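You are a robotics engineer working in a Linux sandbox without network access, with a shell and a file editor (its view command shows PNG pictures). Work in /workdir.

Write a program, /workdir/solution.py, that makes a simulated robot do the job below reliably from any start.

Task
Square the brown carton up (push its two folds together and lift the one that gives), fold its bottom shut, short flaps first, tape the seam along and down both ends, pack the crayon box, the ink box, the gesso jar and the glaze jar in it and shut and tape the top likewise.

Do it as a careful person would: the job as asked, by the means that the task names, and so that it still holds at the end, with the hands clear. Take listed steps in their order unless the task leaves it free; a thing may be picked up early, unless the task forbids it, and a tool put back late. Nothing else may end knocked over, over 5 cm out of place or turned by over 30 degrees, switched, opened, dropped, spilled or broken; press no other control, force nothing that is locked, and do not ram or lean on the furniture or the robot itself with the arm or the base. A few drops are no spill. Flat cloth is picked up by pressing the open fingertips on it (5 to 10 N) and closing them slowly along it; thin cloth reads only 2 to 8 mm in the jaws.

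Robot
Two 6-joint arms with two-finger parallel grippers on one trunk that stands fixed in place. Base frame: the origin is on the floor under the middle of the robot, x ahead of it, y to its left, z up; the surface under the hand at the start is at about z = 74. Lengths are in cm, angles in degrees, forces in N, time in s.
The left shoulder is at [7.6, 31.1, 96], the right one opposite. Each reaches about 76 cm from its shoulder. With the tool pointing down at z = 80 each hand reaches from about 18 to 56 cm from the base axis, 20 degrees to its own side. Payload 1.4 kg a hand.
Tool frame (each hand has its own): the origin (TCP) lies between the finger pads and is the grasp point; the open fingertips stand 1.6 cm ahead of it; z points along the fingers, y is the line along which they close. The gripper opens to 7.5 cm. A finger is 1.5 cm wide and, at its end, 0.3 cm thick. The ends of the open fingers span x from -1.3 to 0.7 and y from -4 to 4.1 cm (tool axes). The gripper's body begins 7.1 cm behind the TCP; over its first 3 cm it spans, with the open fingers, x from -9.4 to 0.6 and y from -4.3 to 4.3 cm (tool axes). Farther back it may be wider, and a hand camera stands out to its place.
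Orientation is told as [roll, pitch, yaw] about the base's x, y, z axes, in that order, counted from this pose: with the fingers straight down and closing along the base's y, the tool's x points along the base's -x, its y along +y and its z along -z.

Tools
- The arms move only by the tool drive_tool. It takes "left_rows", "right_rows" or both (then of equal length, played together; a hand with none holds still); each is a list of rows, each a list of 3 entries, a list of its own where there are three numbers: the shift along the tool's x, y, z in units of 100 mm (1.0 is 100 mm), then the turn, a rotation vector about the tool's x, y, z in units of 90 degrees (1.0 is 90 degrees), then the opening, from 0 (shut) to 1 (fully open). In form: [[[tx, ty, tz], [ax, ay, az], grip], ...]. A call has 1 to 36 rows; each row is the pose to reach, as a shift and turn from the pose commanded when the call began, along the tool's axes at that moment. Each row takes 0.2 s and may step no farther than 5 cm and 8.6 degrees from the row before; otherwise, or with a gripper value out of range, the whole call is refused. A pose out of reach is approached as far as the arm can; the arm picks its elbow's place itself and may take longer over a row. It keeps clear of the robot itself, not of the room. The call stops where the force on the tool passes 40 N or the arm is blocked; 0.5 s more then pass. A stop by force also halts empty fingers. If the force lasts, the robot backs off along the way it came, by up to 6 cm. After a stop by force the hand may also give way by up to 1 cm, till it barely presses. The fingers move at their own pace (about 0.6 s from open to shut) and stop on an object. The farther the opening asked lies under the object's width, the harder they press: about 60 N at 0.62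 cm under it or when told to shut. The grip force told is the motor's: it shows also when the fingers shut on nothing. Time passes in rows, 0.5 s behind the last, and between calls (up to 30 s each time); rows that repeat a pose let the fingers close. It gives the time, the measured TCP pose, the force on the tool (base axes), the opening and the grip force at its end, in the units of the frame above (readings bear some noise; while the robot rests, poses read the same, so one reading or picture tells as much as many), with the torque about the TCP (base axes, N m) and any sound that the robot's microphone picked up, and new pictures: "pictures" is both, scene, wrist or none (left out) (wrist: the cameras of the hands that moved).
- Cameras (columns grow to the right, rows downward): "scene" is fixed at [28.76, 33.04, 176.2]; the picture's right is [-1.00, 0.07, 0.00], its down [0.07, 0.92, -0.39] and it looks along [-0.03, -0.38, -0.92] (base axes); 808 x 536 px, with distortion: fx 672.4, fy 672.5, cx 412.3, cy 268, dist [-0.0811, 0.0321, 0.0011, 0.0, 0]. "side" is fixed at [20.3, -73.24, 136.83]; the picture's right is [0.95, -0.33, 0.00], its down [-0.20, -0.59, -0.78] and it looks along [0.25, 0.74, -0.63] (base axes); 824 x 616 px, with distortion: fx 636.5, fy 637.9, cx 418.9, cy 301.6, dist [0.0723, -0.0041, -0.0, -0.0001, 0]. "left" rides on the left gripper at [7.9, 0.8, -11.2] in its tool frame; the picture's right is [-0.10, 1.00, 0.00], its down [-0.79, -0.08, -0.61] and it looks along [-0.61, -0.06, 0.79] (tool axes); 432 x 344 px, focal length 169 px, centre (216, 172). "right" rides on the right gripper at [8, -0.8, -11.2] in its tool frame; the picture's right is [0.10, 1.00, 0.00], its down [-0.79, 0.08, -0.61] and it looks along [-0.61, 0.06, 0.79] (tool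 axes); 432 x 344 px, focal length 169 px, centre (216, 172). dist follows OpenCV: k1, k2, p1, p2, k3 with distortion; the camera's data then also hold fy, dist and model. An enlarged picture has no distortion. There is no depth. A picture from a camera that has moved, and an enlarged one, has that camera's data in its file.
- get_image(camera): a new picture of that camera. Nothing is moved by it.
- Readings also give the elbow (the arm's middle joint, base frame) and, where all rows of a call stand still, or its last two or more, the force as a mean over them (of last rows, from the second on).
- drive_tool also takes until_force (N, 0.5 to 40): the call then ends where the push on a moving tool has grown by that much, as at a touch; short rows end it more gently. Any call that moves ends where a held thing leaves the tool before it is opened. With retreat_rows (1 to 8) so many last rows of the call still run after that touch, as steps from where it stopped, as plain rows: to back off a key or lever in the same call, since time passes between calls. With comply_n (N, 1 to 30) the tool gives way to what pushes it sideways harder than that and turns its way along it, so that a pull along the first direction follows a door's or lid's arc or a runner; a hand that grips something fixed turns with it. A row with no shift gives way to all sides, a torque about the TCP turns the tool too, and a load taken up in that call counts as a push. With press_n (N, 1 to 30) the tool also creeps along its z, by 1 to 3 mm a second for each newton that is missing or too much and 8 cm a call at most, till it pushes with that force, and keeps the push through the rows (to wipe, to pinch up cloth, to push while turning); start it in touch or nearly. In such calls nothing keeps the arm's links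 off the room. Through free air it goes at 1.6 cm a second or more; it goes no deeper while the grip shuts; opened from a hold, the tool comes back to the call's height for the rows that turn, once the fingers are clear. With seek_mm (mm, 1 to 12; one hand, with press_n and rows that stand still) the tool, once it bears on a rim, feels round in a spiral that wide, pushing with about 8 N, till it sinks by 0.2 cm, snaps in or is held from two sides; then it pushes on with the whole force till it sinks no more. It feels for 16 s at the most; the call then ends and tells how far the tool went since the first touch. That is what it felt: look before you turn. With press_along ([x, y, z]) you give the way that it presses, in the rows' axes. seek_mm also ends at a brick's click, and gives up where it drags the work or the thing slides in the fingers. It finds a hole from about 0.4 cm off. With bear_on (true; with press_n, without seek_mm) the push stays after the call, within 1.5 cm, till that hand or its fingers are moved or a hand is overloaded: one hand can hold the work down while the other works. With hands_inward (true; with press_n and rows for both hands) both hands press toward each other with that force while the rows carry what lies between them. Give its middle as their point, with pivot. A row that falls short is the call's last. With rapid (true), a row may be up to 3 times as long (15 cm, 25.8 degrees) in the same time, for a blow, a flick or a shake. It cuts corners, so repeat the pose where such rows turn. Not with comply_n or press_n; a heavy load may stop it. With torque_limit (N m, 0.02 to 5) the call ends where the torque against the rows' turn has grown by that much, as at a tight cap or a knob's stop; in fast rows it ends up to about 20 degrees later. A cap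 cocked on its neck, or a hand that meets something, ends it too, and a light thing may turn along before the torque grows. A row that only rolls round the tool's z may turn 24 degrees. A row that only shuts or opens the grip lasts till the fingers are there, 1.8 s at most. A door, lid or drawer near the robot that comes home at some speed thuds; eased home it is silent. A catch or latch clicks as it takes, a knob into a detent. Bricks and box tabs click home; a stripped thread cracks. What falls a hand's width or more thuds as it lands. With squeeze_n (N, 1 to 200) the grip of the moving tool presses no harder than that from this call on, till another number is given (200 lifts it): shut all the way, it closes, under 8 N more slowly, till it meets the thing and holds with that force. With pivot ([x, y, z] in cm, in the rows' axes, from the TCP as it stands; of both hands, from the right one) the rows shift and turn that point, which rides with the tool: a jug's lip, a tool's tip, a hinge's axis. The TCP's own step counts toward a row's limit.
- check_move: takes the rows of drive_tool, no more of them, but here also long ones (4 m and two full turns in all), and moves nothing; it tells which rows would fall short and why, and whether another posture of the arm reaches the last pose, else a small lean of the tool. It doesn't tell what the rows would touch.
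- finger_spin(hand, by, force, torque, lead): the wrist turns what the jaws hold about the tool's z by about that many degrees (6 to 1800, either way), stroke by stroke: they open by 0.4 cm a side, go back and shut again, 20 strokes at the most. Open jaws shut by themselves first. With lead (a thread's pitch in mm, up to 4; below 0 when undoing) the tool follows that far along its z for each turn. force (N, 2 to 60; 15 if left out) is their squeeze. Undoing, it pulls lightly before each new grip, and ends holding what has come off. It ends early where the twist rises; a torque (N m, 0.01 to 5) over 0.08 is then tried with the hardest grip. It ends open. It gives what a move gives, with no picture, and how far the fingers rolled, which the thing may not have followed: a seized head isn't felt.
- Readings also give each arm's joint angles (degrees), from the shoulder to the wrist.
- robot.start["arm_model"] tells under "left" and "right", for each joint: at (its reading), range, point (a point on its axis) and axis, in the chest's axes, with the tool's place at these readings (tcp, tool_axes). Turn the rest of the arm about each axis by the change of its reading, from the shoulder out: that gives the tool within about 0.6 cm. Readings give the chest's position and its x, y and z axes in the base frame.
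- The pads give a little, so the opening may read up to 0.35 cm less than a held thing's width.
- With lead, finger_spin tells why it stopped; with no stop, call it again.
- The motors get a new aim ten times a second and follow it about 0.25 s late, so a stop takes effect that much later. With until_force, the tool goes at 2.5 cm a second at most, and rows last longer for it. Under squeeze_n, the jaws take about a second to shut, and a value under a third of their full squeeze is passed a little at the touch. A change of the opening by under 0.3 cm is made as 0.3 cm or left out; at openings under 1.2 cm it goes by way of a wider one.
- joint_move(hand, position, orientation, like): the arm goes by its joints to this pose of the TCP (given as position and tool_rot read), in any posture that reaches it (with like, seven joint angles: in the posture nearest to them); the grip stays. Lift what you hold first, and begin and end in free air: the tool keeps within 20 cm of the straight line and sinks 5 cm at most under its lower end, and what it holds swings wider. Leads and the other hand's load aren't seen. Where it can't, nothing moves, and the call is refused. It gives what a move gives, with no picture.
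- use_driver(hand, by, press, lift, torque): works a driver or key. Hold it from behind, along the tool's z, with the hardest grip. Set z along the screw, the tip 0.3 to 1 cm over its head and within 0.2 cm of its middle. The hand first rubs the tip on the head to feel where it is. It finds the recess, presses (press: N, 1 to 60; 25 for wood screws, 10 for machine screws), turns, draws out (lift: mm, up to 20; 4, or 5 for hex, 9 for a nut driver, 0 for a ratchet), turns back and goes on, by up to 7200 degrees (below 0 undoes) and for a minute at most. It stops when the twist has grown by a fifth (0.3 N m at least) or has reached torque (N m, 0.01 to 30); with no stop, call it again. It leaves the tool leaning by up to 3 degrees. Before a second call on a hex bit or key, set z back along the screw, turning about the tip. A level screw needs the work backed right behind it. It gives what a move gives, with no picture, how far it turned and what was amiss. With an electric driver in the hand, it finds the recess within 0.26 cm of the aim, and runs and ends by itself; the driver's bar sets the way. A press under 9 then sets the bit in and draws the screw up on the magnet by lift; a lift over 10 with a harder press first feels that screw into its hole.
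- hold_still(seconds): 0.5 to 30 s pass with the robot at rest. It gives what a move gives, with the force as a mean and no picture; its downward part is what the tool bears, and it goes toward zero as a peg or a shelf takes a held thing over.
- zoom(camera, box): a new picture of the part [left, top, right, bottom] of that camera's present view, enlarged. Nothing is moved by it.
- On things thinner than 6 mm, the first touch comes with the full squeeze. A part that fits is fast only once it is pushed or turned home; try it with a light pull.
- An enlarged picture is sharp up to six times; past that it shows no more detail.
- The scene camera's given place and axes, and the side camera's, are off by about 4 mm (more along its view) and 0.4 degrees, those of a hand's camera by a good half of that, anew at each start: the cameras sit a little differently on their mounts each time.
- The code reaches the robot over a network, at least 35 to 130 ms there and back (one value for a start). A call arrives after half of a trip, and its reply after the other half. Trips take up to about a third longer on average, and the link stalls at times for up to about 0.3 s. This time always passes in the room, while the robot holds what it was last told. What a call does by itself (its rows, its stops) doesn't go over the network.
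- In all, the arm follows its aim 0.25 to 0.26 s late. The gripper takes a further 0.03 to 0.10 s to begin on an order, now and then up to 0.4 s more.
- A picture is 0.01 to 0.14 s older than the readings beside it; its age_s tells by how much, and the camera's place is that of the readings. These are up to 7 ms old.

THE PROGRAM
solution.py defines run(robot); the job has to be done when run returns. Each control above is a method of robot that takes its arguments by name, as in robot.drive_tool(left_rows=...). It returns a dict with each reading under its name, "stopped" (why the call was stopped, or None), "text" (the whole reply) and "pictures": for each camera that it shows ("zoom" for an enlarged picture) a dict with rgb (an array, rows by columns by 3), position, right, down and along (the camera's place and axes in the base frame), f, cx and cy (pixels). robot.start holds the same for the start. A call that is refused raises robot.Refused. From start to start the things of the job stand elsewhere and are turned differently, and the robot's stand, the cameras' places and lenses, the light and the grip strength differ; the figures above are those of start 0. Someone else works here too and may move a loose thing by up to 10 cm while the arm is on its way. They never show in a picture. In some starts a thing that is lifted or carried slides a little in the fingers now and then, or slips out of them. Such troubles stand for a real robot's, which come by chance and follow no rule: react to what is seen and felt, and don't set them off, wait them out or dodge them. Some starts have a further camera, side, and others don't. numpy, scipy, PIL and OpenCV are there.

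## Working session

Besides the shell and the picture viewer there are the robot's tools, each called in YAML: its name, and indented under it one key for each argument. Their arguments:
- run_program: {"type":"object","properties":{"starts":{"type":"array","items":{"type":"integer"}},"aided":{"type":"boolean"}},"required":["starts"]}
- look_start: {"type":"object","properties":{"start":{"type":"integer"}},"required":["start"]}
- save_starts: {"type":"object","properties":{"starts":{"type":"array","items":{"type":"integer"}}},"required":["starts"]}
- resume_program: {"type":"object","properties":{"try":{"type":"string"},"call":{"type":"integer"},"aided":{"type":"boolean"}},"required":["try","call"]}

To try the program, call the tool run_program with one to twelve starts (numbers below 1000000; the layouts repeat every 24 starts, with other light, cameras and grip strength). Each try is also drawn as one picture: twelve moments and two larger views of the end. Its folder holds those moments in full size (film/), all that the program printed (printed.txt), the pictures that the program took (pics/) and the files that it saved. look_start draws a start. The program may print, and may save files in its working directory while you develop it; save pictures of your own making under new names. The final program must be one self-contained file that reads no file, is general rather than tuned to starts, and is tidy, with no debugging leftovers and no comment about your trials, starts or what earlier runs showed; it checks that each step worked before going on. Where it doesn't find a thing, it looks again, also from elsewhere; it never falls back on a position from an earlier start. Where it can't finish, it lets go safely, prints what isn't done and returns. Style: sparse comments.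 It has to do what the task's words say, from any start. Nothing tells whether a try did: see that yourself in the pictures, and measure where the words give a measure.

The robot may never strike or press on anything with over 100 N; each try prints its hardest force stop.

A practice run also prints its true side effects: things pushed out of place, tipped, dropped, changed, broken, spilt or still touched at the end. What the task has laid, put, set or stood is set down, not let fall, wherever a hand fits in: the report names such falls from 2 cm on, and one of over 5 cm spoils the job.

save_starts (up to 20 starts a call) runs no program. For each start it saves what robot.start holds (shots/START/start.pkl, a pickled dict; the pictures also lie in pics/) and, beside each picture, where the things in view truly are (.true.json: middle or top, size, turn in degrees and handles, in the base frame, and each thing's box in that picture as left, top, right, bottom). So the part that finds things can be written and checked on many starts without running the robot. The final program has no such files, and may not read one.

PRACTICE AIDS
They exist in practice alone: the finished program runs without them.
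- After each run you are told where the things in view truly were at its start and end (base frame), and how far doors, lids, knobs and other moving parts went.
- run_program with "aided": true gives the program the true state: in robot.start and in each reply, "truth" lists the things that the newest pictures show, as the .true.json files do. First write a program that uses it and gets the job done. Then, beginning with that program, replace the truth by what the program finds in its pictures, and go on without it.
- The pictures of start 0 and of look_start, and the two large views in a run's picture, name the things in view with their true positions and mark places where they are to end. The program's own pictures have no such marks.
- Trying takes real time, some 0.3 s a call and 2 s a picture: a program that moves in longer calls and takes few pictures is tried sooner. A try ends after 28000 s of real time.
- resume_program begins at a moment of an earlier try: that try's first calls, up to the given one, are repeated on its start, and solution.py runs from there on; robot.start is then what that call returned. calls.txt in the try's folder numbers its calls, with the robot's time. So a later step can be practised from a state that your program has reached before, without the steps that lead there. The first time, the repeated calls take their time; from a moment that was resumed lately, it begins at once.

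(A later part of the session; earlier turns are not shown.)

```bash
cd /workdir; cat src/f_bench.py
```

```text
# ---------------------------------------------------------------- the bench: what is where

UNSEEN = [Block(np.eye(4), [15, -100, 0], [150, 100, 80]), Block(pose([53, 0, 74], rot(EY, 30)), [0, -60, 0], [20, 25, 34])]
FOUND = 0.3


def best(options, merit, enough):
    """The first option that is good enough, else the best one, each with its merit before it."""
    found = (-np.inf, None)
    for option in options:
        found = max(found, (merit(option), option), key=lambda entry: entry[0])
        if found[0] >= enough:
            break
    return found


def choose(options, merit, enough, what):
    value, option = best(options, merit, enough)
    if value < -1:
        raise Trouble(f'there is no room or reach to {what}')
    return option


class Touched:
    """A shape that the fingertips may touch, and the rest of the arm not."""

    def __init__(self, shape):
        self.gap = lambda balls: shape.gap(balls[balls[:, 3] > 1.05])


class Bench:
    def __init__(self, robot):
        self.rig = Rig(robot)
        self.carton, self.gun, self.leaflet, self.loose = Carton(), tape_gun(), Leaflet(), [ways[0] for ways in goods()]
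        self.table, self.mat, self.front, self.right = 74.0, None, None, None

    def survey(self):
        views = calibrate(self.rig, UNSEEN)
        votes, grid = colour_plan(views, 'mat', self.table)
        cells = grid[ndimage.binary_opening(votes > 0.6)]
        if len(cells) < 300:
            raise Trouble('the mat is not to be seen')
        self.mat = np.array([cells.min(0), cells.max(0)])
        self.front, self.right = self.mat[0]
        things = [self.carton, self.gun, *self.loose]
        for thing in things:
            self.discover(thing, views)
        self.table = np.median([thing.fit(views, 0, 0, steps=[*thing.steps[:3], 1])[0][3] for thing in things[1:]]) + 0.05
        self.leaflet.x[:2] = self.front + 31, self.mat[:, 1].mean()
        for thing in things + [self.leaflet]:
            thing.x[3] = self.table
        self.leaflet.x, quality = self.leaflet.fit(views, 12, 15)
        if quality < FOUND:
            self.see(self.leaflet)

    def inland(self, P):
        """How far points lie inside the mat's edges."""
        return np.minimum(P[..., :2] - self.mat[0], self.mat[1] - P[..., :2]).min(-1)

    def others(self, thing):
        return [other for other in [self.carton, self.gun, *self.loose] if other is not thing and other.x[3]]

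    def fit(self, thing, views, reach, turn):
        """Like the thing's own fit, but minding what hides it, where the others are and where the mat ends."""
        x, quality = thing.fit(views, reach, turn, self.carton.parts() if self.carton in self.others(thing) else [])
        alone = all(norm(x[:2] - other.x[:2]) > 3 for other in self.others(thing) if other is not self.carton)
        return x, quality * alone * (1 if self.inland(x) > -5 else 0.6)

    def discover(self, thing, views):
        """Seeks a thing all over the table, by its colour first."""
        middle = np.array([self.front + 16, -15, self.table])
        for attempt in range(3):
            votes, grid = colour_plan(views, thing.colour, self.table + thing.top)
            for other in self.others(thing):
                votes[(norm(grid[:, :, None] - other.shape().faces[::2, :2]) < 2).any(2)] = 0
            votes = ndimage.uniform_filter(votes * (0.4 + (self.inland(grid) >= 0)), (24, 30) if thing is self.carton else 5)
            fits = []
            for _ in range(4):
                thing.x[:4] = *grid.reshape(-1, 2)[votes.argmax()], 0, self.table
                votes[norm(grid - thing.x[:2]) < 7] = 0
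                fits.append(self.fit(thing, views, *((7, 60) if thing is self.carton else (3.5, 180))))
                thing.x, quality = max(fits, key=lambda entry: entry[1])
                if quality > 1.5 * FOUND:
                    break
            if quality > FOUND:
                return
            views = views + self.look_round(middle + [0, 25 * (-1) ** attempt, 0], 45, 30 * attempt)
        raise Trouble(f'the {thing.name} is not to be seen')

    def blocks(self, carton=True):
        """What a travelling hand keeps clear of: the table with all that is low, the leaflet and the carton."""
        if not self.leaflet.x[3]:
            return UNSEEN
        K = self.carton.frame()
        outline = at(inv(K), self.carton.shape().edges)
        blocks = [Block(np.eye(4), [self.front - 3, -100, 0], [150, 100, self.table + 5]), self.board()]
        return blocks + [Block(K, outline.min(0), outline.max(0))] * carton

    def board(self):
        return Block(self.leaflet.frame(), [0, -21, -25], [30.2, 21, 0])

    def neighbours(self, *others):
        """What a working hand keeps clear of."""
        return [self.board()] + [thing.shape() for thing in [self.gun, self.carton, *self.loose] if thing not in others]

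    def merit(self, side, poses, blocks, grip=0.0, other=None, load=None):
        """The least room, in cm, that these poses leave to the blocks and to the joints' ends."""
        arm = self.rig.arm[side]
        return min(min(arm.margin(q) / 3 - 1, self.rig.clearance(side, q, blocks, other, grip, load)) for q in map(arm.joints, poses))

    def travel(self, side, T):
        self.rig.travel(side, T, self.blocks())

    def watch(self, side, target, home, slants=(45, 35, 55, 25), glance=0):
        """Takes a hand to where its camera sees the target from about the bearing `home`, by `glance` to its left."""
        rig, blocks, other = self.rig, self.blocks(), self.rig.balls(OTHER[side]) + [0, 0, 0, 5]
        options = [tool(target + far * rot(EZ, way) @ rot(EY, slant)[:, 2], way + 180 - glance, slant - 14, point=rig.mount[side][:3, 3])
                   for way in home + np.array([0, 20, -20, 45, -45, 75, -75]) for slant in slants for far in (40, 34, 46, 28)]
        room, T = best(options, lambda T: self.merit(side, [T], blocks, rig.grip[side], other), 3)
        self.travel(side, T if room > 0 else PARK[side])

    def look(self, target, radius):
        """Pictures from each camera that has the target before it."""
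        rig, views = self.rig, []
        for camera, lens in rig.lens.items():
            view = lens.at(rig.camera_pose(camera))
            if (abs(view.pixels(target) / view.size - 0.5) < 0.5).all() and (camera == 'scene' or norm(view.eye - target) < 60):
                views.append(rig.view(camera, target, radius))
        return views or [rig.view('scene')]

    def look_round(self, target, radius, swerve=0):
        for side in SIGN:
            if self.rig.load[side] is None and norm(self.rig.arm[side].base - target) < 78:
                self.watch(side, target, bearing(self.rig.arm[side].base - target) - SIGN[side] * (20 - swerve))
        return self.look(target, radius)

    def see(self, thing, reach=11, views=None):
        """Finds a thing near where it was, if need be from elsewhere. Returns the pictures that showed it."""
        middle = thing.shape().middle
        radius = reach + norm(thing.shape().edges - middle).max() * 0.8
        views = views or self.look(middle, radius)
        for looks, swerve in enumerate((0, 40, -30, None)):
            x, quality = self.fit(thing, views, reach, 60 if looks else 20)
            if quality > FOUND - 0.025 * looks * (thing is self.carton):
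                thing.x = x
                return views
            if swerve is not None:
                views = self.look_round(middle, radius + 10, swerve)
        if not thing.colour:
            raise Trouble(f'the {thing.name} is not to be seen')
        self.discover(thing, views + [self.rig.view('scene')])
        return views

    def park(self, *sides):
        for side in sides:
            self.travel(side, PARK[side])

    def hover(self, thing, poses):
        """Takes hands to their poses(), which depend on where the thing is, until it is seen to have stayed there."""
        for _ in range(4):
            before, aims = thing.frame(), poses()
            for side, T in aims.items():
                self.travel(side, T)
            self.see(thing)
            shift, turn = apart(before, thing.frame())
            if shift < 2 and turn < 10:
                for side, T in poses().items():
                    if np.max(np.array(apart(self.rig.aim(side), T)) / [2, 10]) > 1:
                        self.travel(side, T)
                return
        raise Trouble(f'the {thing.name} does not stay in its place')

    def inspect(self, flaps=(), corner=False):
        """Looks the carton over, with the hands out of the way, and measures the angles named."""
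        carton = self.carton
        views = self.look_round(carton.shape().middle, 28)
        if corner:
            fits = []
            for carton.x[4] in (90, 70, 45, 20, 2):
                fits.append(carton.fit(views, 12, 21))
            carton.x = max(fits, key=lambda entry: entry[1])[0]
        carton.x = carton.fit(views, 9, 21)[0]
        for flap in flaps:
            carton.scan(views, [flap], np.arange(-18, 95, 4))
        self.see(carton, 2, views)
        return views

    def spots(self, lying, wish=(41, -12), yaws=(0,)):
        """Places (x, y, yaw) near the wish that leave the squared carton room to lie or to stand, the best first."""
        depth = 2 * FLAP + HEIGHT if lying else WIDTH + 1
        others = np.vstack([thing.shape().edges for thing in [self.gun, self.leaflet, *self.loose]])
        others = others[others[:, 2] < self.table + 5.5]

        def worth(p):
            beyond = abs(at(inv(level([*p[:2], 0], p[2])), others)[:, :2]) - np.array([depth, LENGTH + 1]) / 2
            room = (norm(np.maximum(beyond, 0)) + np.minimum(beyond.max(1), 0)).min()
            return 4 * min(room, 2) + 0.6 * min(room, 4.5) + 1.5 * min(p[0] - 7.5 - self.front, 0) - 0.4 * norm(p[:2] - wish)

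        places = sorted(np.array(list(product(np.arange(35.0, 54), np.arange(-28.0, -4, 1.5), yaws))), key=worth, reverse=True)
        return [p for p in places[:100 * len(yaws)] if worth(p) > worth(places[0]) - 5]

    def ranked(self, room, wish, yaws):
        """Those places, led by the ones that have enough room(spot) for a step."""
        return sorted(self.spots(False, wish, yaws), key=lambda spot: max(1 - room(spot), 0))

    def withdraw(self):
        """Opens the jaws a little and backs empty hands away from what they may touch."""
        rig = self.rig
        for side in SIGN:
            T = rig.tcp(side)
            if rig.load[side] is None and rig.clearance(side, rig.arm[side].joints(T), self.blocks()) < 1:
                rig.jaws(side, min(1.0, max(rig.grip[side], rig.width(side) / SPAN + 0.15)))
                options = [moved(T, 3 * unit(rise * EZ - T[:3, 2])) for rise in (0.3, 1, 0)]
                rig.glide({side: T}, {side: max(options, key=lambda T: self.merit(side, [T], []))}, cm=1.5)
```

```bash
cd /workdir; cat src/g_fold.py src/h_hold.py
```

```text
# ---------------------------------------------------------------- squaring, turning and folding

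# The corner of the shut fingertips that leads when a hand leans outward.
LEAD = {side: np.array([0.6, -0.3 * sign, 1.6]) for side, sign in SIGN.items()}
TIP_CORNER = 0.28
# Card springs back less the longer it has been held bent.
CREASE = 8.0
# Where the carton is best placed for each kind of work, and at what yaws.
FOLDING, TAPING, PACKING = ((44, -18), (0, 8)), ((41, -16), (45, 50, 40, 35)), ((39, -21), (10, 15, 20))
note = lambda *a: None


class Folder(Bench):
    fold_trim, taped = 0.3, False

    def push(self, side, T, force, point):
        return self.rig.arm[side].pushing(T, (force, point))

    def square(self):
        """Squeezes the two folds together, follows the right one up and bends it well past square."""
        rig, carton = self.rig, self.carton
        first, error = (2.0 if carton.x[4] < 7 else carton.x[4]), dict.fromkeys(SIGN, 0.0)
        left_fold = lambda: level(np.r_[carton.x[:2], self.table], carton.x[2]) @ pose((LENGTH + WIDTH * cos(first)) / 2 * EY)

        def fold(side, corner):
            if side == 'left':
                return np.array([0, np.interp(corner, [10, 90], [0, 0.3]), np.interp(corner, [70, 105], [0.42, 0.55])])
            wall = WIDTH - np.interp(corner, [20, 60], [0, 0.4])
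            return np.array([0, -LENGTH - wall * cos(corner), BOARD + wall * sin(corner) + self.fold_trim])

        def finger(side, W, corner, out, up, stance):
            along, lean, pitch = stance
            lean += np.interp(corner, [70, 105], [0, 42 - lean]) * (side == 'left')
            p = fold(side, corner) + [along, SIGN[side] * out, up + error[side]]
            return W @ pose(p, rot(EX, -SIGN[side] * lean)) @ tool(ZERO, pitch=pitch, point=LEAD[side])

        def choose_stance():
            blocks, places = self.neighbours(carton), ((first, 1, 0), (first, 1, 8), (75, 0, 0))
            room = lambda stance: min(self.merit(side, [finger(side, left_fold(), *place, stance) for place in places], blocks) for side in SIGN)
            return choose([(along, lean, pitch) for lean in (28, 22) for pitch in (23, 35) for along in (0, -2, 2, -4, 4)],
                          room, 0.3, 'take the folds')

        def squeezing(W, corner, most=16.0):
            diagonal = fold('left', corner) - fold('right', corner)
            moment = min(12 + corner, 70)
            force = min(most, moment * norm(diagonal) / (LENGTH * WIDTH * sin(corner))) * unit(diagonal)
            if corner > 100:
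                way = unit(unit(diagonal) + np.interp(corner, [100, 125], [0, 1]) * (np.array([0, 0.3, -1]) - unit(diagonal)))
                force = way * moment / WIDTH / (way @ [0, sin(corner), cos(corner)])
            forces = {'left': -force[1] * EY, 'right': force}
            return {side: self.push(side, finger(side, W, corner, 0, 0, stance), W[:3, :3] @ forces[side], LEAD[side]) for side in SIGN}

        def tip(side):
            return at(inv(W) @ rig.tcp(side), LEAD[side]) - error[side] * EZ

        rig.grip = dict.fromkeys(SIGN, 0.0)
        self.hover(carton, lambda: {side: finger(side, left_fold(), first, 1, 8, choose_stance()) for side in SIGN})
        W, stance = left_fold(), choose_stance()
        beside = lambda out, up: {side: finger(side, W, first, out, up, stance) for side in SIGN}
        rig.glide(beside(1, 3), beside(1, 0.8), cm=1.5)
        low = [side for side in SIGN if fold(side, first)[2] < 2]
        for depth in (0.3, 0.1):
            sunk = {side: finger(side, W, first, 1, TIP_CORNER - depth - fold(side, first)[2], stance) for side in low}
            rig.glide({side: self.push(side, sunk[side], -3 * EZ, LEAD[side]) for side in low}, cm=0.4, rest=1)
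            error.update({side: error[side] + tip(side)[2] - TIP_CORNER for side in low})
            note('touch', error, rig.now['left_contact_force'], rig.now['right_contact_force'])
        rig.glide(beside(1, 0.5))
        trims = rig.settle(beside(0.6, 0), LEAD)
        note('settled', tip('left'), tip('right'), trims)
        rig.glide({side: moved(T, trims[side]) for side, T in beside(-0.8, 0).items()}, cm=0.3, rest=1)
        note('touching', tip('left'), tip('right'))
        W = W @ pose(EY * np.mean([tip(side)[1] - fold(side, first)[1] for side in SIGN]))
        half = max(first, 45)
        corners = [first] + [a for a in (3, 4, 5, 6, 7, 8.5, 10, 13, 16, 20, 24, 28, 32, 36, 40, 45) if a > first]
        opening = [squeezing(W, first, 4)] + [squeezing(W, a, min(16, 9 + a)) for a in corners]
        rig.glide(*opening, cm=0.7, rest=1)
        slack = norm(tip('left') - tip('right')) - norm(fold('left', half) - fold('right', half))
        note('slack', slack)
        if not -4.5 < slack < 1.4:
            rig.glide(*(opening[::-2] if slack > 0 else []), beside(1.5, 0.5), cm=1)
            self.fold_trim += 0.2 if slack > 0 else -0.25
            raise Trouble('the carton did not give' if slack > 0 else 'a fingertip slipped off its fold')
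        x, y, _ = self.spots(True)[0]
        goal = level([x, min(y + LENGTH / 2, W[1, 3] - 5 * (first < 45)), self.table])
        carton.x[:5] = x, goal[1, 3] - LENGTH / 2, 0, self.table, 90
        rig.glide(*[squeezing(moved(blend(W, goal, s), 0.6 * EZ), half) for s in np.linspace(0, 1, 8)], cm=1, deg=3)
        rig.glide(*[squeezing(goal, a) for a in np.linspace(half, 105, 24)], cm=1, rest=1)
        rig.glide(*[{'left': finger('left', goal, 105, out, up, stance)} for out, up in ((0.5, 0.3), (5, 5), (10, 9))], cm=1.5)
        rig.glide(*[{'right': squeezing(goal, a)['right']} for a in np.linspace(105, 135, 14)], cm=1)
        rig.wait(CREASE)
        back = [blend(finger('right', goal, a, 0, 0, stance), squeezing(goal, a)['right'], (a - 85) / 75) for a in np.linspace(135, 85, 16)]
        rig.glide(*[{'right': T} for T in back + [finger('right', goal, 75, 2, 2, stance)]], cm=1.2)

    def turn(self, goals, tipping):
        """Takes the carton between two fingertips to one of the goals (x, y, yaw), if told so tipping it away from the robot."""
        rig, carton = self.rig, self.carton
        outline = at(inv(carton.frame()), carton.shape().edges)
        balance = (cos(carton.x[5:]).mean() - cos(carton.lower).mean()) * 1.25 * EZ
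        hold = balance if not tipping else balance - 4.2 * carton.frame()[:3, :3].T @ rot(EZ, carton.x[2]) @ EX
        squeeze, blocks = 7 if tipping or self.taped else 5, self.neighbours(carton)
        # Set a little askew, the fingertips push an untaped carton toward square and keep it from folding flat again.
        askew = 0 if self.taped else 0.2 * carton.lying + 0.03 * (90 - carton.x[4])

        def hand(side, goal, stance, s, out, lift, force=0.0):
            (pitch, last_pitch), lean, swing = stance
            x, y, yaw = carton.x[:3] + s * (goal - carton.x[:3])
            R = rot(EZ, yaw) @ rot(EY, 90 * s * tipping) @ rot(EZ, -carton.x[2]) @ carton.frame()[:3, :3]
            K, sign = pose([x, y, self.table - (outline @ R[2]).min() + lift], R), SIGN[side]
            p = hold + sign * np.array([askew, LENGTH / 2 + BOARD + out, 0])
            T = tool(at(K, p), yaw * (1 - swing), pitch + s * (last_pitch - pitch), -sign * lean, sign * 12, LEAD[side])
            return self.push(side, T, -sign * force * R[:, 1], LEAD[side])

        def stance(side, goal):
            pitches = [(62, -5), (62, 5), (55, 5), (70, 15), (62, 20), (62, 30)] if tipping else [(30, 30), (45, 45), (15, 15), (45, 20), (20, 45)]
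            places = [(0, 4, 4), (0, 3, 0), (1, 3, 0)] + [(s, 0, 0.7, squeeze) for s in np.linspace(0, 1, 5)]
            room = lambda stance: self.merit(side, [hand(side, goal, stance, *place) for place in places], blocks)
            return best(product(pitches, (40, 33, 48), (0, 0.4)), room, 0.7)

        rig.grip = dict.fromkeys(SIGN, 0.0)
        goal = choose(goals[:24:2], lambda goal: min(stance(side, goal)[0] for side in SIGN), 0.7, 'take the carton')
        self.hover(carton, lambda: {side: hand(side, goal, stance(side, goal)[1], 0, 4, 4) for side in SIGN})
        stances = {side: stance(side, goal)[1] for side in SIGN}
        note('stances', goal, *stances.values())
        hands = lambda *where: {side: hand(side, goal, stances[side], *where) for side in SIGN}
        rig.glide(hands(0, 2.5, 0), cm=1.5)
        rig.glide(hands(0, 0, 0), hands(0, 0, 0, squeeze), cm=0.6, rest=1)
        if abs(norm(np.subtract(*[at(rig.tcp(side), LEAD[side]) for side in SIGN])) - LENGTH) > 2.2:
            raise Trouble('the fingertips missed the carton')
        way = [hands(s, 0, min(0.7, 7 * s) * tipping, squeeze) for s in np.linspace(0, 1, 17)[1:]]
        end = [hands(1, 0, -0.2, squeeze), hands(1, 0, 0), hands(1, 3, 0)]
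        carton.x[:3] = goal
        if tipping:
            carton.tip_over()
        rig.glide(*way, cm=1.2, deg=4)
        rig.glide(*end[:2], cm=0.5)
        rig.glide(*end[2:], cm=1)

    def make_room(self, room, place, least):
        """Moves the carton until it stands square and has enough room(spot)."""
        for _ in range(3):
            here = room(self.carton.x[:3]) if abs(self.carton.x[4] - 90) < 9 else -np.inf
            spots = self.ranked(room, *place) if here < least else []
            if not spots or room(spots[0]) < here + 0.5:
                return
            note('make room', here, spots[0], room(spots[0]))
            self.turn(spots, False)
            self.inspect()

    def fold_short_flaps(self):
        """Bends both short flaps in at once, so that the carton stays put, and far enough for them to stay there."""
        rig, carton = self.rig, self.carton
        self.make_room(self.folding_room(self.neighbours(carton)), FOLDING, 0.2)
        first, last, rest = min(carton.x[5 + flap] for flap in SHORT), 122, 70

        def finger(side, stance, angle, off=0.0, up=0.0, force=0.0):
            sign, rim = SIGN[side], carton.rim()
            pitch, lean, across = stance
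            lean += np.interp(angle, [-40, 0, 120], [30, 15, 0])
            along, normal = np.array([0, -sign * sin(angle), cos(angle)]), np.array([0, sign * cos(angle), sin(angle)])
            point = TIP + 0.6 * max(sin(angle), 0) * EX
            p = [across, sign * LENGTH / 2, up - BOARD] + 6.3 * along + (BOARD + off) * normal
            return self.push(side, rim @ tool(p, 0, pitch, -sign * lean, point=point), -force * rim[:3, :3] @ normal, point)

        def stance(side):
            blocks = self.neighbours(carton)
            shapes = {a: blocks + [Touched(carton.bent(SHORT, a))] for a in np.linspace(0, last, 4)}
            room = lambda stance: min(self.merit(side, [finger(side, stance, first, 4), finger(side, stance, rest - 20, 0, 6)], blocks),
                                      *(self.merit(side, [finger(side, stance, a)], shapes[a]) for a in shapes))
            return choose(product((30, 22, 38, 46), (17, 25, 33), (1, 2.5, -0.5)), room, 0.4, 'bend the short flaps')

        rig.grip = dict.fromkeys(SIGN, 0.0)
        self.hover(carton, lambda: {side: finger(side, stance(side), first, 4) for side in SIGN})
        stances = {side: stance(side) for side in SIGN}
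        note('stances', *stances.values())
        fingers = lambda *where: {side: finger(side, stances[side], *where) for side in SIGN}
        sweep = [fingers(a, 0, 0, min(0.04 * (a - first), 3)) for a in np.arange(last, first, -8)[::-1]]
        rig.glide(fingers(first, 4), *sweep, cm=1.2)
        rig.wait(CREASE)
        rig.glide(*[fingers(a) for a in np.linspace(last, rest - 20, 5)[1:]], fingers(rest - 20, 0, 6), cm=1.5)
        carton.x[[5 + flap for flap in SHORT]] = rest

    def flap_pinch(self, rim, flap, tilt, angle, out=0.0):
        """The left hand round the left end of a long flap."""
        sign = 1 if flap == FAR else -1
        F = rim @ pose([sign * (WIDTH - BOARD) / 2, 0, 0], rot(EY, -sign * angle))
        return F @ pose([0, 9 + out, 5.5], rot(EX, tilt) @ axes(-EY, -EZ)) @ pose(-TIP)

    def flap_tilt(self, rim, flap, blocks, first=0.0):
        """The room that the best tilt of that hand leaves, and the tilt."""
        places = (first, 6), (first, 0), (42, 6), (60, 0), (78, 0)
        room = lambda tilt: self.merit('left', [self.flap_pinch(rim, flap, tilt, *place) for place in places], blocks, 0.5)
        return best((20, 24, 28) if flap == FAR else (10, 20, 28, 35), room, 1)

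    def folding_room(self, blocks):
        return lambda spot: min(self.flap_tilt(self.carton.rim(spot), flap, blocks, min(self.carton.x[5 + flap], 0))[0] for flap in LONG)

    def fold_long_flap(self, flap, pick_goal=None):
        """Bends a long flap in over the short ones; if told so, then draws the carton by it to pick_goal(tilt)."""
        rig, carton = self.rig, self.carton
        self.make_room(self.folding_room(self.neighbours(carton)), FOLDING, -0.2)
        first, tilt = carton.x[5 + flap], lambda: self.flap_tilt(carton.rim(), flap, self.neighbours(carton), first)[1]
        pinch = lambda angle, out=0.0: {'left': self.flap_pinch(carton.rim(), flap, chosen, angle, out)}
        holder = lambda back: {'right': carton.rim() @ tool([2.3, 0, -1.2], 0, 28, point=TIP + [0.6, 0, back])}
        holding = max(carton.x[5 + FAR], carton.x[5 + NEAR]) < 25
        rig.grip = {'left': 0.5, 'right': 1.0}
        self.hover(carton, lambda: {'left': self.flap_pinch(carton.rim(), flap, tilt(), first, 6), **(holder(11.5) if holding else {})})
        chosen = tilt()
        goal = pick_goal(chosen) if pick_goal else None
        note('tilt', chosen, goal)
        rig.glide(pinch(first), cm=1.5)
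        if not 0.05 < rig.jaws('left', 0.0, squeeze_n=40) < 0.9:
            raise Trouble('the fingers missed the flap')
        if holding:
            rig.glide(holder(6), cm=2)
            rig.glide(holder(0), cm=0.7)
            rig.glide(*map(pinch, np.linspace(first, 47, 8)), cm=0.7)
            rig.glide(holder(13), cm=2)
        rig.glide(*map(pinch, np.linspace(47 if holding else first, 78, 8)), cm=0.7)
        rig.wait(CREASE)
        rig.glide(*map(pinch, np.linspace(78, 42, 6)), cm=0.8)
        carton.x[5 + flap] = 42
        if goal is not None:
            stations, start = [], carton.x[:3].copy()
            for s in np.linspace(0, 1, 9):
                carton.x[:3] = start + s * (goal - start)
                stations.append(pinch(42))
            rig.glide(*stations, cm=1.2, deg=3, rest=1)
        rig.jaws('left', 0.3)
        rig.glide(pinch(42, 6), cm=1.5)


# ---------------------------------------------------------------- picking up and setting down

def backed(T):
    """The pose from which a grip is approached."""
    return moved(T, 4 * EZ - 4 * T[:3, 2])


class Handler(Folder):
    def __init__(self, robot):
        super().__init__(robot)
        self.held = {}

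    def opening(self, thing):
        return min(1.0, (thing.width + 3.2) / SPAN)

    def grip_room(self, side, thing, grip, blocks, x=None):
        T = thing.frame(x) @ grip
        above = carried(T, PALM)[:, 2] - PALM[:, 3] - self.table
        return min(above.min(), self.merit(side, [T, backed(T), moved(T, 8 * EZ)], blocks, self.opening(thing), load=PALM[:0]))

    def hold(self, side, thing, grip):
        self.held[side] = thing, grip
        self.rig.load[side] = carried(inv(grip), thing.balls)
        self.rig.weight[side] = thing.weight[0] * EZ, at(inv(grip), thing.weight[1])

    def unload(self, side):
        self.held.pop(side, None)
        self.rig.load[side], self.rig.weight[side] = None, (ZERO, ZERO)

    def holds(self, side):
        return side in self.held and self.rig.width(side) > self.held[side][0].width - 1.2

    def check_hold(self, side):
        if not self.holds(side):
            raise Trouble(f'the {self.held[side][0].name} slipped out of the fingers')

    def grasp(self, side, thing, pick_grip):
        """Shuts the jaws on a thing; pick_grip() gives the hand's pose in its frame, for where it is now."""
        rig = self.rig
        self.park(OTHER[side])
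        rig.grip[side] = self.opening(thing)
        self.hover(thing, lambda: {side: backed(thing.frame() @ pick_grip())})
        grip = pick_grip()
        T = thing.frame() @ grip
        rig.glide({side: backed(T)}, {side: moved(T, 2.5 * EZ)}, cm=1.5, rest=1)
        rig.settle({side: T}, {side: TIP}, 0.15)
        if not -0.7 < rig.jaws(side, 0.0, squeeze_n=200 if thing is self.gun else 45) - thing.width < 0.9:
            raise Trouble(f'the fingers missed the {thing.name}')
        self.hold(side, thing, grip)
        return grip

    def lift(self, side):
        T = self.rig.aim(side)
        self.rig.glide({side: moved(T, 2 * EZ)}, cm=0.4, deg=2, rest=1)
        self.check_hold(side)
        self.rig.glide({side: moved(T, 8 * EZ)}, cm=1.5)
        self.check_hold(side)

    def let_go(self, side, opening):
        self.unload(side)
        self.rig.glide({side: self.rig.tcp(side)}, rest=1)
        self.rig.jaws(side, opening)

    def set_down(self, side, x=None):
        """Sets what the hand holds on the table, by default where it came from, if need be turned a little."""
        rig, (thing, grip) = self.rig, self.held[side]
        places = [(thing.x if x is None else x) + [0, 0, turn, 0] for turn in (0, 4, -4, 8, -8, 14, -14)]
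        x = best(places, lambda x: self.grip_room(side, thing, grip, [], x), 0.3)[1]
        T = thing.frame(x) @ grip
        self.travel(side, moved(T, 8 * EZ))
        rig.glide({side: moved(T, 2 * EZ)}, cm=1.5)
        self.check_hold(side)
        rig.glide({side: moved(T, -0.3 * EZ)}, cm=0.4, rest=1)
        self.let_go(side, self.opening(thing))
        thing.x = x
        rig.glide({side: moved(T, 3 * EZ)}, {side: backed(T)}, cm=1.5)

    def recover(self):
        """Frees both hands, backs them away from what they may touch, and finds what has slipped from them."""
        fallen = [self.held[side][0] for side in self.held if not self.holds(side)]
        for side, (thing, grip) in list(self.held.items()):
            if thing in fallen:
                thing.x[:2] = (self.rig.stop[side] @ inv(grip))[:2, 3]
                self.unload(side)
        self.withdraw()
        for side in list(self.held):
            self.set_down(side)
        for thing in fallen:
            self.find_fallen(thing)

    def find_fallen(self, thing):
        self.rig.wait(2)
        if thing is self.gun:
            return self.see(thing)
        for swerve in (0, 40, -30):
            views = self.look_round(np.r_[thing.x[:2], self.table], 30, swerve)
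            self.carton.x = self.carton.fit(views, 4, 9)[0]
            ways = ways_of(thing)
            self.loose.remove(thing)
            for way in ways:
                way.x = thing.x.copy()
                way.x, way.quality = self.fit(way, views, 14, 90)
            found = max(ways, key=lambda way: way.quality)
            note('fallen', [(way.x, way.quality) for way in ways])
            self.loose.insert(0, found if found.quality > 1.5 * FOUND else thing)
            if found.quality > 1.5 * FOUND:
                return
            if self.inside(thing):
                return self.loose.remove(thing)
        self.see(thing)

    def inside(self, thing):
        """Whether the thing is seen in the carton: at rest on its floor, or else by its colour."""
        floor = Thing.frame(self.carton)
        self.park('left')
        self.watch('right', floor[:3, 3], bearing(self.rig.arm['right'].base - floor[:3, 3]), (3, 10))
        view, walls = self.rig.view('right', floor[:3, 3], 16), self.carton.parts()
        for way in ways_of(thing):
            way.x = self.carton.x[:4] + [0, 0, 90, 0.5]
            edge, colour, _ = way.shape(way.fit([view], 9, 90, walls)[0], walls).quality([view])
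            note('inside', thing.name, edge, colour)
            if edge > 1.5 * FOUND and colour > -0.5:
                return True
        X, Y = np.mgrid[-7.5:8:0.5, -10.5:11:0.5]
        return (view.sample(view.colour(thing.colour), at(floor, np.dstack([X, Y, np.full(X.shape, 3.5)]))) > 0).sum() / 4 > 12
```

```bash
cd /workdir; cat src/i_tape.py
```

```text
# ---------------------------------------------------------------- taping

# The hand on the gun's handle: grips to turn it on the table, and the grip to work with.
TURNING = [tool(HANDLE + [along, 0, -0.5], pitch=pitch) for along, pitch in ((3.5, 20), (3.5, 28), (2, 35), (0, 40))]
WORKING = pose(HANDLE + [3.5, 0, -0.7], axes([sin(25), 0, -cos(25)], EX))
# Where the roller's middle runs, from the middle of the seam, and how hard it has to press for the tape to stick.
END, TOP, LOW, PRESS = LENGTH / 2 + BOARD + ROLLER_RADIUS, BOARD + ROLLER_RADIUS, -7.0, 5.0
HEEL = TIP + 0.6 * EX


class Taper(Handler):
    gun_home = None

    def gun_way(self, goal):
        """The gun is drawn back before it turns, and turned before it is pushed home."""
        A, B = (self.gun.frame(x) @ self.held['right'][1] for x in (None, goal))
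        late = 2.0 if B[0, 3] < A[0, 3] else 0.5
        return [pose(blend(A, B, s)[:3, 3], blend(A, B, s ** late)[:3, :3]) for s in np.linspace(0, 1, 7)]

    def slide_gun(self, pick_goal):
        """Turns the gun on the table, for the wrist cannot take the working grip the way it lies."""
        rig, gun = self.rig, self.gun
        room = lambda grip: min(self.grip_room('right', gun, grip, [self.board()], x) for x in (gun.x, self.gun_home))
        self.grasp('right', gun, lambda: choose(TURNING, room, 1, 'take the tape gun'))
        if self.gun_home is None:
            self.gun_home = gun.x.copy()
        goal = pick_goal()
        way = self.gun_way(goal)
        rig.glide(*[{'right': moved(T, 0.2 * EZ)} for T in way], {'right': way[-1]}, cm=1, deg=4)
        gun.x = goal.copy()
        self.let_go('right', self.opening(gun))
        rig.glide({'right': moved(way[-1], 3 * EZ)}, {'right': backed(way[-1])}, cm=1.5)

    def gun_dock(self):
        gun, turning = self.held['right']
        beyond_mat = Block(np.eye(4), [0, -150, 0], [150, self.right - 6, self.table + 2])
        others = [self.board(), beyond_mat, Block(self.carton.frame(), [-9, -12, -20], [9, 12, 20])] + [thing.shape() for thing in self.loose]
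        pivot = at(gun.frame(self.gun_home), turning[:3, 3])

        def dock(dx, dy, yaw):
            return np.array([*(pivot + [dx, dy, 0] - rot(EZ, yaw) @ turning[:3, 3])[:2], yaw, self.table])

        def room(x):
            swept = np.vstack([carried(T @ inv(turning), gun.balls) for T in self.gun_way(x)[2:]])
            return min(*(self.grip_room('right', gun, grip, others, x) for grip in (turning, WORKING)),
                       at(gun.frame(x), HANDLE)[0] - self.front - 2, *(block.gap(swept) - 0.5 for block in others))

        docks = [dock(dx, dy, yaw) for dx in (-4, -7, -2, -10, 0, -13, -16) for dy in (0, 2, -1.5, 4) for yaw in (36, 30, 42, 24, 50)]
        return choose(docks, room, 1.2, 'turn the tape gun')

    def take_gun(self):
        if self.gun_home is None or self.grip_room('right', self.gun, WORKING, self.neighbours(self.gun)) < 0:
            self.slide_gun(self.gun_dock)
        self.grasp('right', self.gun, lambda: WORKING)
        self.lift('right')

    def gauge_gun(self):
        """Measures how the gun sits in the hand, as the cameras see it."""
        T, (gun, grip) = self.rig.tcp('right'), self.held['right']
        place = lambda x: T @ nudge([0, 0, 0, 0, x[6], 0]) @ inv(grip) @ nudge(x[:6])
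        build = lambda x: Shape([(solid, place(x)) for solid in gun.solids], self.carton.parts())
        views = self.look(place(np.zeros(7))[:3, 3], 20)
        slips = [[along, 0, down, 0, 0, 0, turn] for along in (0, 1, -1) for down in (0, -0.8, -1.6, -2.4) for turn in (0, -5, 5)]
        x = max(slips, key=lambda x: build(np.array(x, float)).score(views, 0.5)[0])
        x = refine(build, x, views, [1, 1, 1, 3, 3, 3, 4])
        note('gauge', x, np.array(build(x).quality(views)), len(views))
        if build(x).quality(views)[0] < FOUND or norm(at(inv(place(x)), T[:3, 3]) - grip[:3, 3]) > 1.4:
            raise Trouble('the tape gun does not sit well in the hand')
        self.hold('right', gun, inv(place(x)) @ T)

    def roller(self, rim, grip, y, z, lean, force=(0, 0)):
        """The right hand with the roller at y, z from the middle of the seam, the handle leaning the way of the tape."""
        T = rim @ pose([0, y, z], rot(EX, -lean) @ axes(-EX, -EZ)) @ pose(-ROLLER) @ grip
        return self.push('right', T, rim[:3, 1:3] @ force, at(inv(grip), ROLLER))

    def astride(self, rim, z, force=0.0):
        """The open left hand on both long flaps."""
        return self.push('left', rim @ tool([0, 5 + 0.4 * max(z - 7, 0), z], -90, 55, point=HEEL), -force * EZ, HEEL)

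    def aside(self, rim, z, force=0.0):
        """The shut left hand on the carton's far left corner, out of the gun's way."""
        return self.push('left', rim @ tool([6.5, 8, z], -140, 50, twist=-30, point=HEEL), -force * EZ, HEEL)

    def taping_room(self, spot):
        rim, left, blocks = self.carton.rim(spot), self.rig.arm['left'], self.neighbours(self.carton, self.gun)
        lefts = [self.aside(rim, 0), self.aside(rim, 3), self.aside(rim, 0, 22), self.astride(rim, 11), self.astride(rim, 0, 18)]
        stations = [(-END - 5, LOW, 0), (-END, LOW, 0, (PRESS, 0)), (-END - 2.5, 4, 0),
                    (END + 1.6, TOP, 55), (END + 1.6, -2, 55), (END + 10, LOW, 5)]
        rights = [self.roller(rim, WORKING, *station) for station in stations]
        holder = left.balls(left.joints(lefts[0]))
        return min(self.merit('left', lefts, blocks), self.merit('right', rights, [], 0.3, holder + [0, 0, 0, 3]),
                   self.merit('right', rights, blocks, 0.3, holder, carried(inv(WORKING), self.gun.balls)))

    def taping_spot(self, tilt):
        """Where the carton can be taped, and drawn to by its far flap."""
        blocks = self.neighbours(self.carton)
        pinches = lambda spot: [self.flap_pinch(self.carton.rim(spot), FAR, tilt, 42, out) for out in (0, 6)]
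        room = lambda spot: min(self.taping_room(spot), self.merit('left', pinches(spot), blocks))
        return choose(self.spots(False, *TAPING), room, 1, 'tape the carton')

    def tape(self):
        """Runs tape up the right end, along the seam and down the left end, while the left hand holds the carton down."""
        rig, carton = self.rig, self.carton
        roller = lambda *where: {'right': self.roller(carton.rim(), self.held['right'][1], *where)}
        astride = lambda *where: {'left': self.astride(carton.rim(), *where)}
        aside = lambda *where: {'left': self.aside(carton.rim(), *where)}
        roller_is = lambda: at(inv(carton.rim()) @ rig.tcp('right') @ inv(self.held['right'][1]), ROLLER)[1:]

        def bear_down(hand, force):
            rig.glide(hand(3), cm=1.5)
            rig.glide(hand(2, 3), hand(BOARD, force), cm=0.7, rest=1)
            note('hold', at(inv(carton.rim()) @ rig.tcp('left'), HEEL))
            if abs(at(inv(carton.rim()) @ rig.tcp('left'), HEEL)[2]) > 1:
                raise Trouble('the left hand does not bear on the flaps')

        def set_roller(y, z, lean, force):
            rig.glide(roller(y, z, lean), roller(y, z, lean, force), cm=0.5, deg=2, rest=2)
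            note('set', roller_is(), rig.heard)
            if norm(roller_is() - (y, z)) > 2.2:
                raise Trouble('the roller does not bear on the carton')
            return roller_is()

        def roll(*stations):
            rig.glide(*[roller(*station) for station in stations], cm=0.6, deg=2.5, rest=1)
            note('rolled', roller_is(), rig.heard)
            self.check_hold('right')
            if 'rip' not in rig.heard:
                raise Trouble('the tape does not stick')

        low = -5.2 if self.taped else LOW
        self.make_room(self.taping_room, TAPING, -1)
        self.take_gun()
        rig.grip['left'] = 1.0
        self.hover(carton, lambda: {**astride(11), **roller(-END - 5, low, 0)})
        self.gauge_gun()
        rig.glide(astride(7), cm=1.5)
        bear_down(astride, 18)
        try:
            rig.glide(roller(-END - 1.5, low, 0), cm=1.5)
            y = set_roller(-END, low, 0, (PRESS, 0))[0]
            roll((y, low, 0, (PRESS, 0)), (y, -0.7, 0, (PRESS, 0)))
            rig.glide(roller(y, 0, 0, (1.5, 0)), roller(y, TOP + 0.3, 0), roller(-LENGTH / 2 + 1, TOP + 0.6, 0), cm=0.6, deg=2)
            z = set_roller(-LENGTH / 2 + 1, TOP, 0, (0, -1.5 * PRESS))[1]
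            roll((-LENGTH / 2 + 1, z, 0, (0, -1.5 * PRESS)), (-3, z, 0, (0.5, -1.5 * PRESS)))
            rig.glide(astride(BOARD), astride(3), cm=1.5)
            rig.grip['left'] = 0.0
            bear_down(aside, 22)
            roll((4, z, 30, (0.5, -1.3 * PRESS)), (LENGTH / 2 - 1, z, 55, (0.5, -PRESS)))
            rig.glide(roller(LENGTH / 2, z, 55, (0.5, -1)), roller(END + 1.6, z, 55), roller(END + 1.6, -2, 55), cm=0.6, deg=2, rest=2)
            y = set_roller(END, -2, 55, (-PRESS, -0.5))[0]
            roll((y, -2, 55, (-PRESS, -0.5)), (y, low, 55, (-PRESS, -0.5)))
            for out in range(0, 13, 2):
                rig.glide(roller(END + out, low, max(55 - 5 * out, 0)), cm=0.7, deg=3)
                if 'snap' in rig.heard:
                    break
            note('cut', out, rig.heard)
            carton.x[5:] = 90
        finally:
            self.leave_carton(roller_is()[0])
        self.set_down('right')

    def seam_taped(self):
        """Whether the flaps lie flat, and no stretch of the seam or of its ends is seen to be bare."""
        carton = self.carton
        views = self.inspect()
        carton.scan(views, LONG, (90, 58, 50, 42, 34))
        if carton.x[5 + FAR] < 90:
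            carton.x[[5 + flap for flap in SHORT]] = 70
            return False
        carton.x[5:] = 90
        right_end = at(carton.rim(), -END * EY)
        self.watch('right', right_end, carton.x[2] - 135, (45, 55, 35), 45)
        views = views + [self.rig.view('right', right_end, 15)]
        stretches = [((0, y, BOARD), EZ) for y in np.linspace(-9.5, 9.5, 7)]
        stretches += [((0, end * (LENGTH / 2 + BOARD), z), end * EY) for end in (1, -1) for z in (-1.2, -3)]
        seen = np.full(len(stretches), np.nan)
        for view in views:
            rim, redness = carton.rim(carton.fit([view], 1.4, 0)[0]), np.log(cv2.blur(view.rgb, (5, 5)) + 5.0) @ [1, 0, -1]
            for i, (p, normal) in enumerate(stretches):
                P = at(rim, [p + off * normal + np.outer([-4.2, -1.1, 1.1, 4.2], EX) for off in (0, 0.4, -0.4)])
                if unit(view.eye - P[0, 1]) @ rim[:3, :3] @ normal > 0.25 and view.sample(view.unhidden(), P).min() > 0.9:
                    # Tape is redder than the card on both sides of it.
                    card, tape, more_tape, more_card = view.sample(redness, P).T
                    seen[i] = np.fmax(seen[i], np.minimum(tape - card, more_tape - more_card).max())
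        note('tape', seen)
        return not (seen < 0.12).any()

    def leave_carton(self, y):
        """Takes the gun off whichever face it is on, so far that the tape is cut, and lifts the left hand."""
        rig, rim = self.rig, self.carton.rim()
        T = rig.tcp('right')
        away = moved(T, rim[:3, 1] * np.sign(y) * 2 * (abs(y) > LENGTH / 2))
        rig.glide({'right': T}, {'right': away}, cm=1)
        rig.glide({'left': rig.tcp('left')}, {'left': moved(rig.tcp('left'), 4 * EZ)}, cm=1.5)
        self.park('left')
        roller_z = at(inv(rim) @ T @ inv(self.held['right'][1]), ROLLER)[2]
        rig.glide({'right': moved(away, (4 - roller_z) * EZ)}, {'right': self.roller(rim, self.held['right'][1], 0, 10, 10)}, cm=2)
```

```bash
cd /workdir; cat src/j_pack.py src/k_job.py; cat dev/mk2.py; cat dev/key.sh
```

```text
# ---------------------------------------------------------------- packing

# The middle of what the pads hold a low thing by.
PAD = np.array([-0.3, 0, 0.6])
# For each thing its end of the carton, its row and the pitches of the hand that suit. The hand is nearly as long
# as the opening, so its pitch decides how far from the end the fingers come down.
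SLOTS = {'crayon box': (1, 3.0, (25, 35, 15, 42)), 'ink box': (1, -2.8, (25, 35, 15, 42)),
         'gesso jar': (-1, 3.0, (18, 24, 12)), 'glaze jar': (-1, -3.0, (35, 39, 30))}
ENTRY = HEIGHT + FLAP + 1.7


def from_middle(pitch):
    return 1.45 + 0.15 * pitch


def grip_on(thing, heading, pitch, ahead=0.0, roll=0.0, skew=0.0):
    return level(ZERO, heading) @ tool([ahead, 0, max(1.85, thing.top - 1.1)], skew, pitch, roll, point=PAD)


def headings(thing):
    return (0, 180) if thing.spin else range(0, 360, 20)


class Packer(Taper):
    def slot(self, thing, pitch, up, row_share=1.0, back=0.0, x=None):
        """The right hand with the thing at a height over its place in the carton."""
        end, row, _ = SLOTS[thing.name]
        floor = Thing.frame(self.carton, x) @ pose(2 * BOARD * EZ)
        place = level([row * row_share, end * (from_middle(pitch) - back), up], 90 * end)
        # The hand leans off the wall; less in the near row, or the wrist's motor would land on the far flap.
        return floor @ place @ grip_on(thing, 0, pitch, roll=(-11 if row > 0 else 3) * end * row_share)

    def packing_room(self, spot):
        x = np.r_[spot, self.table]
        slots = [self.slot(thing, SLOTS[thing.name][2][0], *where, x=x) for thing in self.loose for where in ((0, 1), (ENTRY, 0))]
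        return self.merit('right', slots, [self.board()])

    def packing_spots(self):
        """Places where the right hand reaches into the carton and, if it can be, the left one its flaps."""
        def room(spot):
            rim = Thing.frame(self.carton, np.r_[spot, self.table]) @ pose((HEIGHT + BOARD) * EZ)
            return min(self.packing_room(spot), max(0.5, min(self.flap_tilt(rim, flap, [])[0] for flap in LONG)))
        return self.ranked(room, *PACKING)

    def packing_grip(self, thing, blocks, x=None):
        """The room that the best grip to pack a thing with leaves, and that grip's heading and pitch."""
        ahead = lambda pitch: (from_middle(pitch) + thing.length / 2 + 0.7 - LENGTH / 2) * (thing.length > 6)
        options = [(heading, pitch, ahead(pitch)) for pitch in SLOTS[thing.name][2] for heading in headings(thing)]
        return best(options, lambda option: self.grip_room('right', thing, grip_on(thing, *option), blocks, x), 1.5)

    def bring_nearer(self, thing):
        """The left hand moves a thing to where the right one can take it."""
        blocks = self.neighbours(thing)
        reaches = [(0, 0, 0)] + bool(thing.spin) * list(product((0, -3), (0, 14, -14), (0, 25, -25)))
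        options = [(heading, pitch, *reach) for reach in reaches for pitch in (20, 35, 5, 48) for heading in headings(thing)]
        pick = lambda: choose(options, lambda option: self.grip_room('left', thing, grip_on(thing, *option), blocks), 1, f'take the {thing.name}')
        self.grasp('left', thing, lambda: grip_on(thing, *pick()))
        # The jaws have turned the thing square to themselves.
        heading, pitch, ahead, roll, skew = pick()
        grip = grip_on(thing, heading, pitch, ahead, roll)
        thing.x[2] += skew
        self.hold('left', thing, grip)
        self.lift('left')

        def room(x):
            free = min(block.gap(carried(thing.frame(x), thing.balls)) for block in blocks) - 1
            free = min(free, self.grip_room('left', thing, grip, blocks, x)) if free > 0 else free - 2
            return min(free, self.packing_grip(thing, blocks, x)[0]) if free > 0 else free - 2

        places = sorted(product(self.front + np.arange(2, 26, 3), np.arange(-6, 26, 3)), key=lambda p: norm(np.subtract(p, (40, 4))))
        turns = [yaw - heading for yaw in ((30, -120, 10, -100, 50, -140) if thing.spin else (-40, -80, 0))]
        places = [np.array([*p, turn, self.table]) for p in places for turn in turns]
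        places = [x for x in places if self.inland(carried(thing.frame(x), thing.balls)).min() > 2.5]
        self.set_down('left', choose(places, room, 1.2, f'move the {thing.name}'))

    def pack(self, thing):
        rig, carton = self.rig, self.carton
        plan = lambda: self.packing_grip(thing, self.neighbours(thing))
        self.make_room(self.packing_room, PACKING, -0.5)
        self.see(thing)
        for least in (0.6, 0):
            if plan()[0] < least:
                self.bring_nearer(thing)

        def pick_grip():
            room, option = plan()
            if room < -0.3:
                raise Trouble(f'the {thing.name} is out of reach')
            return grip_on(thing, *option)

        self.grasp('right', thing, pick_grip)
        pitch = plan()[1][1]
        slot = lambda *where: {'right': self.slot(thing, pitch, *where)}
        self.lift('right')
        self.hover(carton, lambda: slot(ENTRY, 0, 1.5))
        self.check_hold('right')
        way = [(ENTRY, 0, 1.5), (ENTRY - 2.5, 0, 1.5), (ENTRY - 4, 0), (ENTRY - 8, 0.2), (8, 0.4), (4.5, 1), (2, 1), (0.2, 1)]
        done = 1
        try:
            for done in range(2, len(way) + 1):
                rig.glide(slot(*way[done - 2]), slot(*way[done - 1]), cm=0.8, deg=3, rest=1)
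                lag = rig.tcp('right')[2, 3] - rig.aim('right')[2, 3]
                note('down', way[done - 1], at(inv(rig.aim('right')) @ rig.tcp('right'), PAD) - PAD, lag, rig.width('right'))
                if lag > 1.3:
                    break
            if way[done - 1][0] + lag > 4.8:
                raise Trouble(f'the {thing.name} does not go into the carton')
            self.check_hold('right')
            self.let_go('right', (thing.width + 1.1) / SPAN)
        finally:
            rig.glide(*[slot(*where) for where in way[:done][::-1]], cm=1.3)
        if self.inside(thing):
            self.loose.remove(thing)
        else:
            thing.x[:2] = carton.x[:2]
            self.find_fallen(thing)


# ---------------------------------------------------------------- the job

class Job(Packer):
    def insist(self, act):
        """Repeats an action that does no harm when done again, until it runs through."""
        for _ in range(2):
            try:
                return act()
            except Trouble as trouble:
                print(f'Once more: {trouble}.')
                self.withdraw()
        return act()

    def achieve(self, act, done, tries=4):
        """Repeats an action until a look shows that it has worked."""
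        for _ in range(tries):
            try:
                act()
            except Trouble as trouble:
                print(f'Trying again: {trouble}.')
                self.insist(self.recover)
            if self.insist(done):
                return
        raise Trouble('it did not work in several tries')

    def square_up(self):
        def done():
            self.inspect(corner=True)
            return abs(self.carton.x[4] - 90) < 8
        self.achieve(self.square, done)

    def straighten(self):
        def done():
            self.inspect()
            return abs(self.carton.x[2]) < 15
        self.achieve(lambda: self.turn(self.spots(self.carton.lying), False), done)

    def tip(self, spots=None):
        carton, before = self.carton, deepcopy(self.carton)

        def act():
            if abs(carton.x[2]) > 15:
                self.straighten()
            before.x = carton.x.copy()
            self.turn(spots() if spots else self.spots(not carton.lying), True)

        def done():
            views = self.look_round(carton.shape().middle, 30)
            for guess in (carton, before):
                guess.x = guess.fit(views, 11, 60)[0]
            note('tip', carton.shape().explains(views), before.shape().explains(views))
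            if before.shape().explains(views) > carton.shape().explains(views):
                carton.x, carton.lying, carton.lower = before.x.copy(), before.lying, before.lower
            self.see(carton, 2, views)
            return carton.lying != before.lying
        self.achieve(act, done)

    def stand_up(self):
        self.tip(self.packing_spots)

    def short_flaps(self):
        def done():
            self.inspect(SHORT)
            return min(self.carton.x[5 + flap] for flap in SHORT) > 50
        self.achieve(self.fold_short_flaps, done)

    def near_flap(self):
        def done():
            self.inspect(LONG)
            return self.carton.x[5 + NEAR] > 33
        self.achieve(lambda: self.fold_long_flap(NEAR), done)

    def far_flap(self):
        def done():
            self.inspect(LONG)
            return self.carton.x[5 + FAR] > 33
        self.achieve(lambda: self.fold_long_flap(FAR, self.taping_spot), done)

    def seal(self):
        self.achieve(self.tape, self.seam_taped, 8)
        self.taped = True

    def pack_next(self):
        count = len(self.loose)
        self.achieve(lambda: self.pack(self.loose[0]), lambda: len(self.loose) < count, 8)

    def return_gun(self):
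        def done():
            self.see(self.gun)
            shift, turn = apart(self.gun.frame(), self.gun.frame(self.gun_home))
            return shift < 2 and turn < 10
        self.achieve(lambda: self.slide_gun(lambda: self.gun_home), done)
        self.park(*SIGN)

    def give_up(self):
        for tidy in (self.recover, self.return_gun if self.gun_home is not None else lambda: self.park(*SIGN)):
            try:
                tidy()
            except Trouble as trouble:
                print(f'While letting go: {trouble}.')


STEPS = [('find the things', Job.survey), ('square the carton up', Job.square_up), ('turn its bottom up', Job.tip),
         ('fold the short bottom flaps', Job.short_flaps), ('fold the near bottom flap', Job.near_flap), ('fold the far bottom flap', Job.far_flap),
         ('tape the bottom', Job.seal), ('set the carton straight', Job.straighten), ('lay it on its side', Job.tip), ('stand it up', Job.stand_up),
         *[(f'pack the {name}', Job.pack_next) for name in SLOTS],
         ('fold the short top flaps', Job.short_flaps), ('fold the near top flap', Job.near_flap), ('fold the far top flap', Job.far_flap),
         ('tape the top', Job.seal), ('put the tape gun back', Job.return_gun)]


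def run(robot):
    job = Job(robot)
    for count, (_, step) in enumerate(STEPS):
        try:
            step(job)
        except Trouble as trouble:
            print(f'Giving up: {trouble}. Not done: {", ".join(what for what, _ in STEPS[count:])}.')
            return job.give_up()
    print('The carton is packed and taped.')
"""mk2.py LAST [RUN FIRST] [extra.py]"""
import sys,glob,pickle,base64
a=[x for x in sys.argv[1:] if not x.endswith('.py')]; ex=[x for x in sys.argv[1:] if x.endswith('.py')]
src=''.join(open(f).read() for f in sorted(glob.glob('/workdir/src/*.py')))+open('/workdir/dev/tail.py').read()+''.join('\n\n'+open(f).read() for f in ex)
last=int(a[0]); first=base=0; state=''
if len(a)>1:
    run=glob.glob(f'/workdir/runs/{a[1]}*')[0]; first=int(a[2])
    base,blob=pickle.load(open(run+'/log.pkl','rb'))['marks'][first]; state=base64.b64encode(blob).decode()
    print('resume',run.split('/')[-1],'call',base)
open('/workdir/solution.py','w').write(src+f'\nFIRST, LAST, BASE, STATE = {first}, {last}, {base}, {state!r}\n')
compile(open('/workdir/solution.py').read(),'solution.py','exec')
#!/bin/bash
# key.sh RUN pattern
for f in /workdir/runs/$1*/notes.txt; do echo "== $(echo $f | sed 's#.*_start##; s#/.*##')"; grep -E "${2:-PRINT|STOP|THUD}" $f | sed 's/axis \[[^]]*\] //; s/  */ /g; s/ t[0-9]* / /; s/ bottom/B/g; s/ top/T/g; s/'"'"'//g; s/PRINT Trying again: /!/; s/; the commanded.*//' | cut -c1-${W:-150}; done
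```

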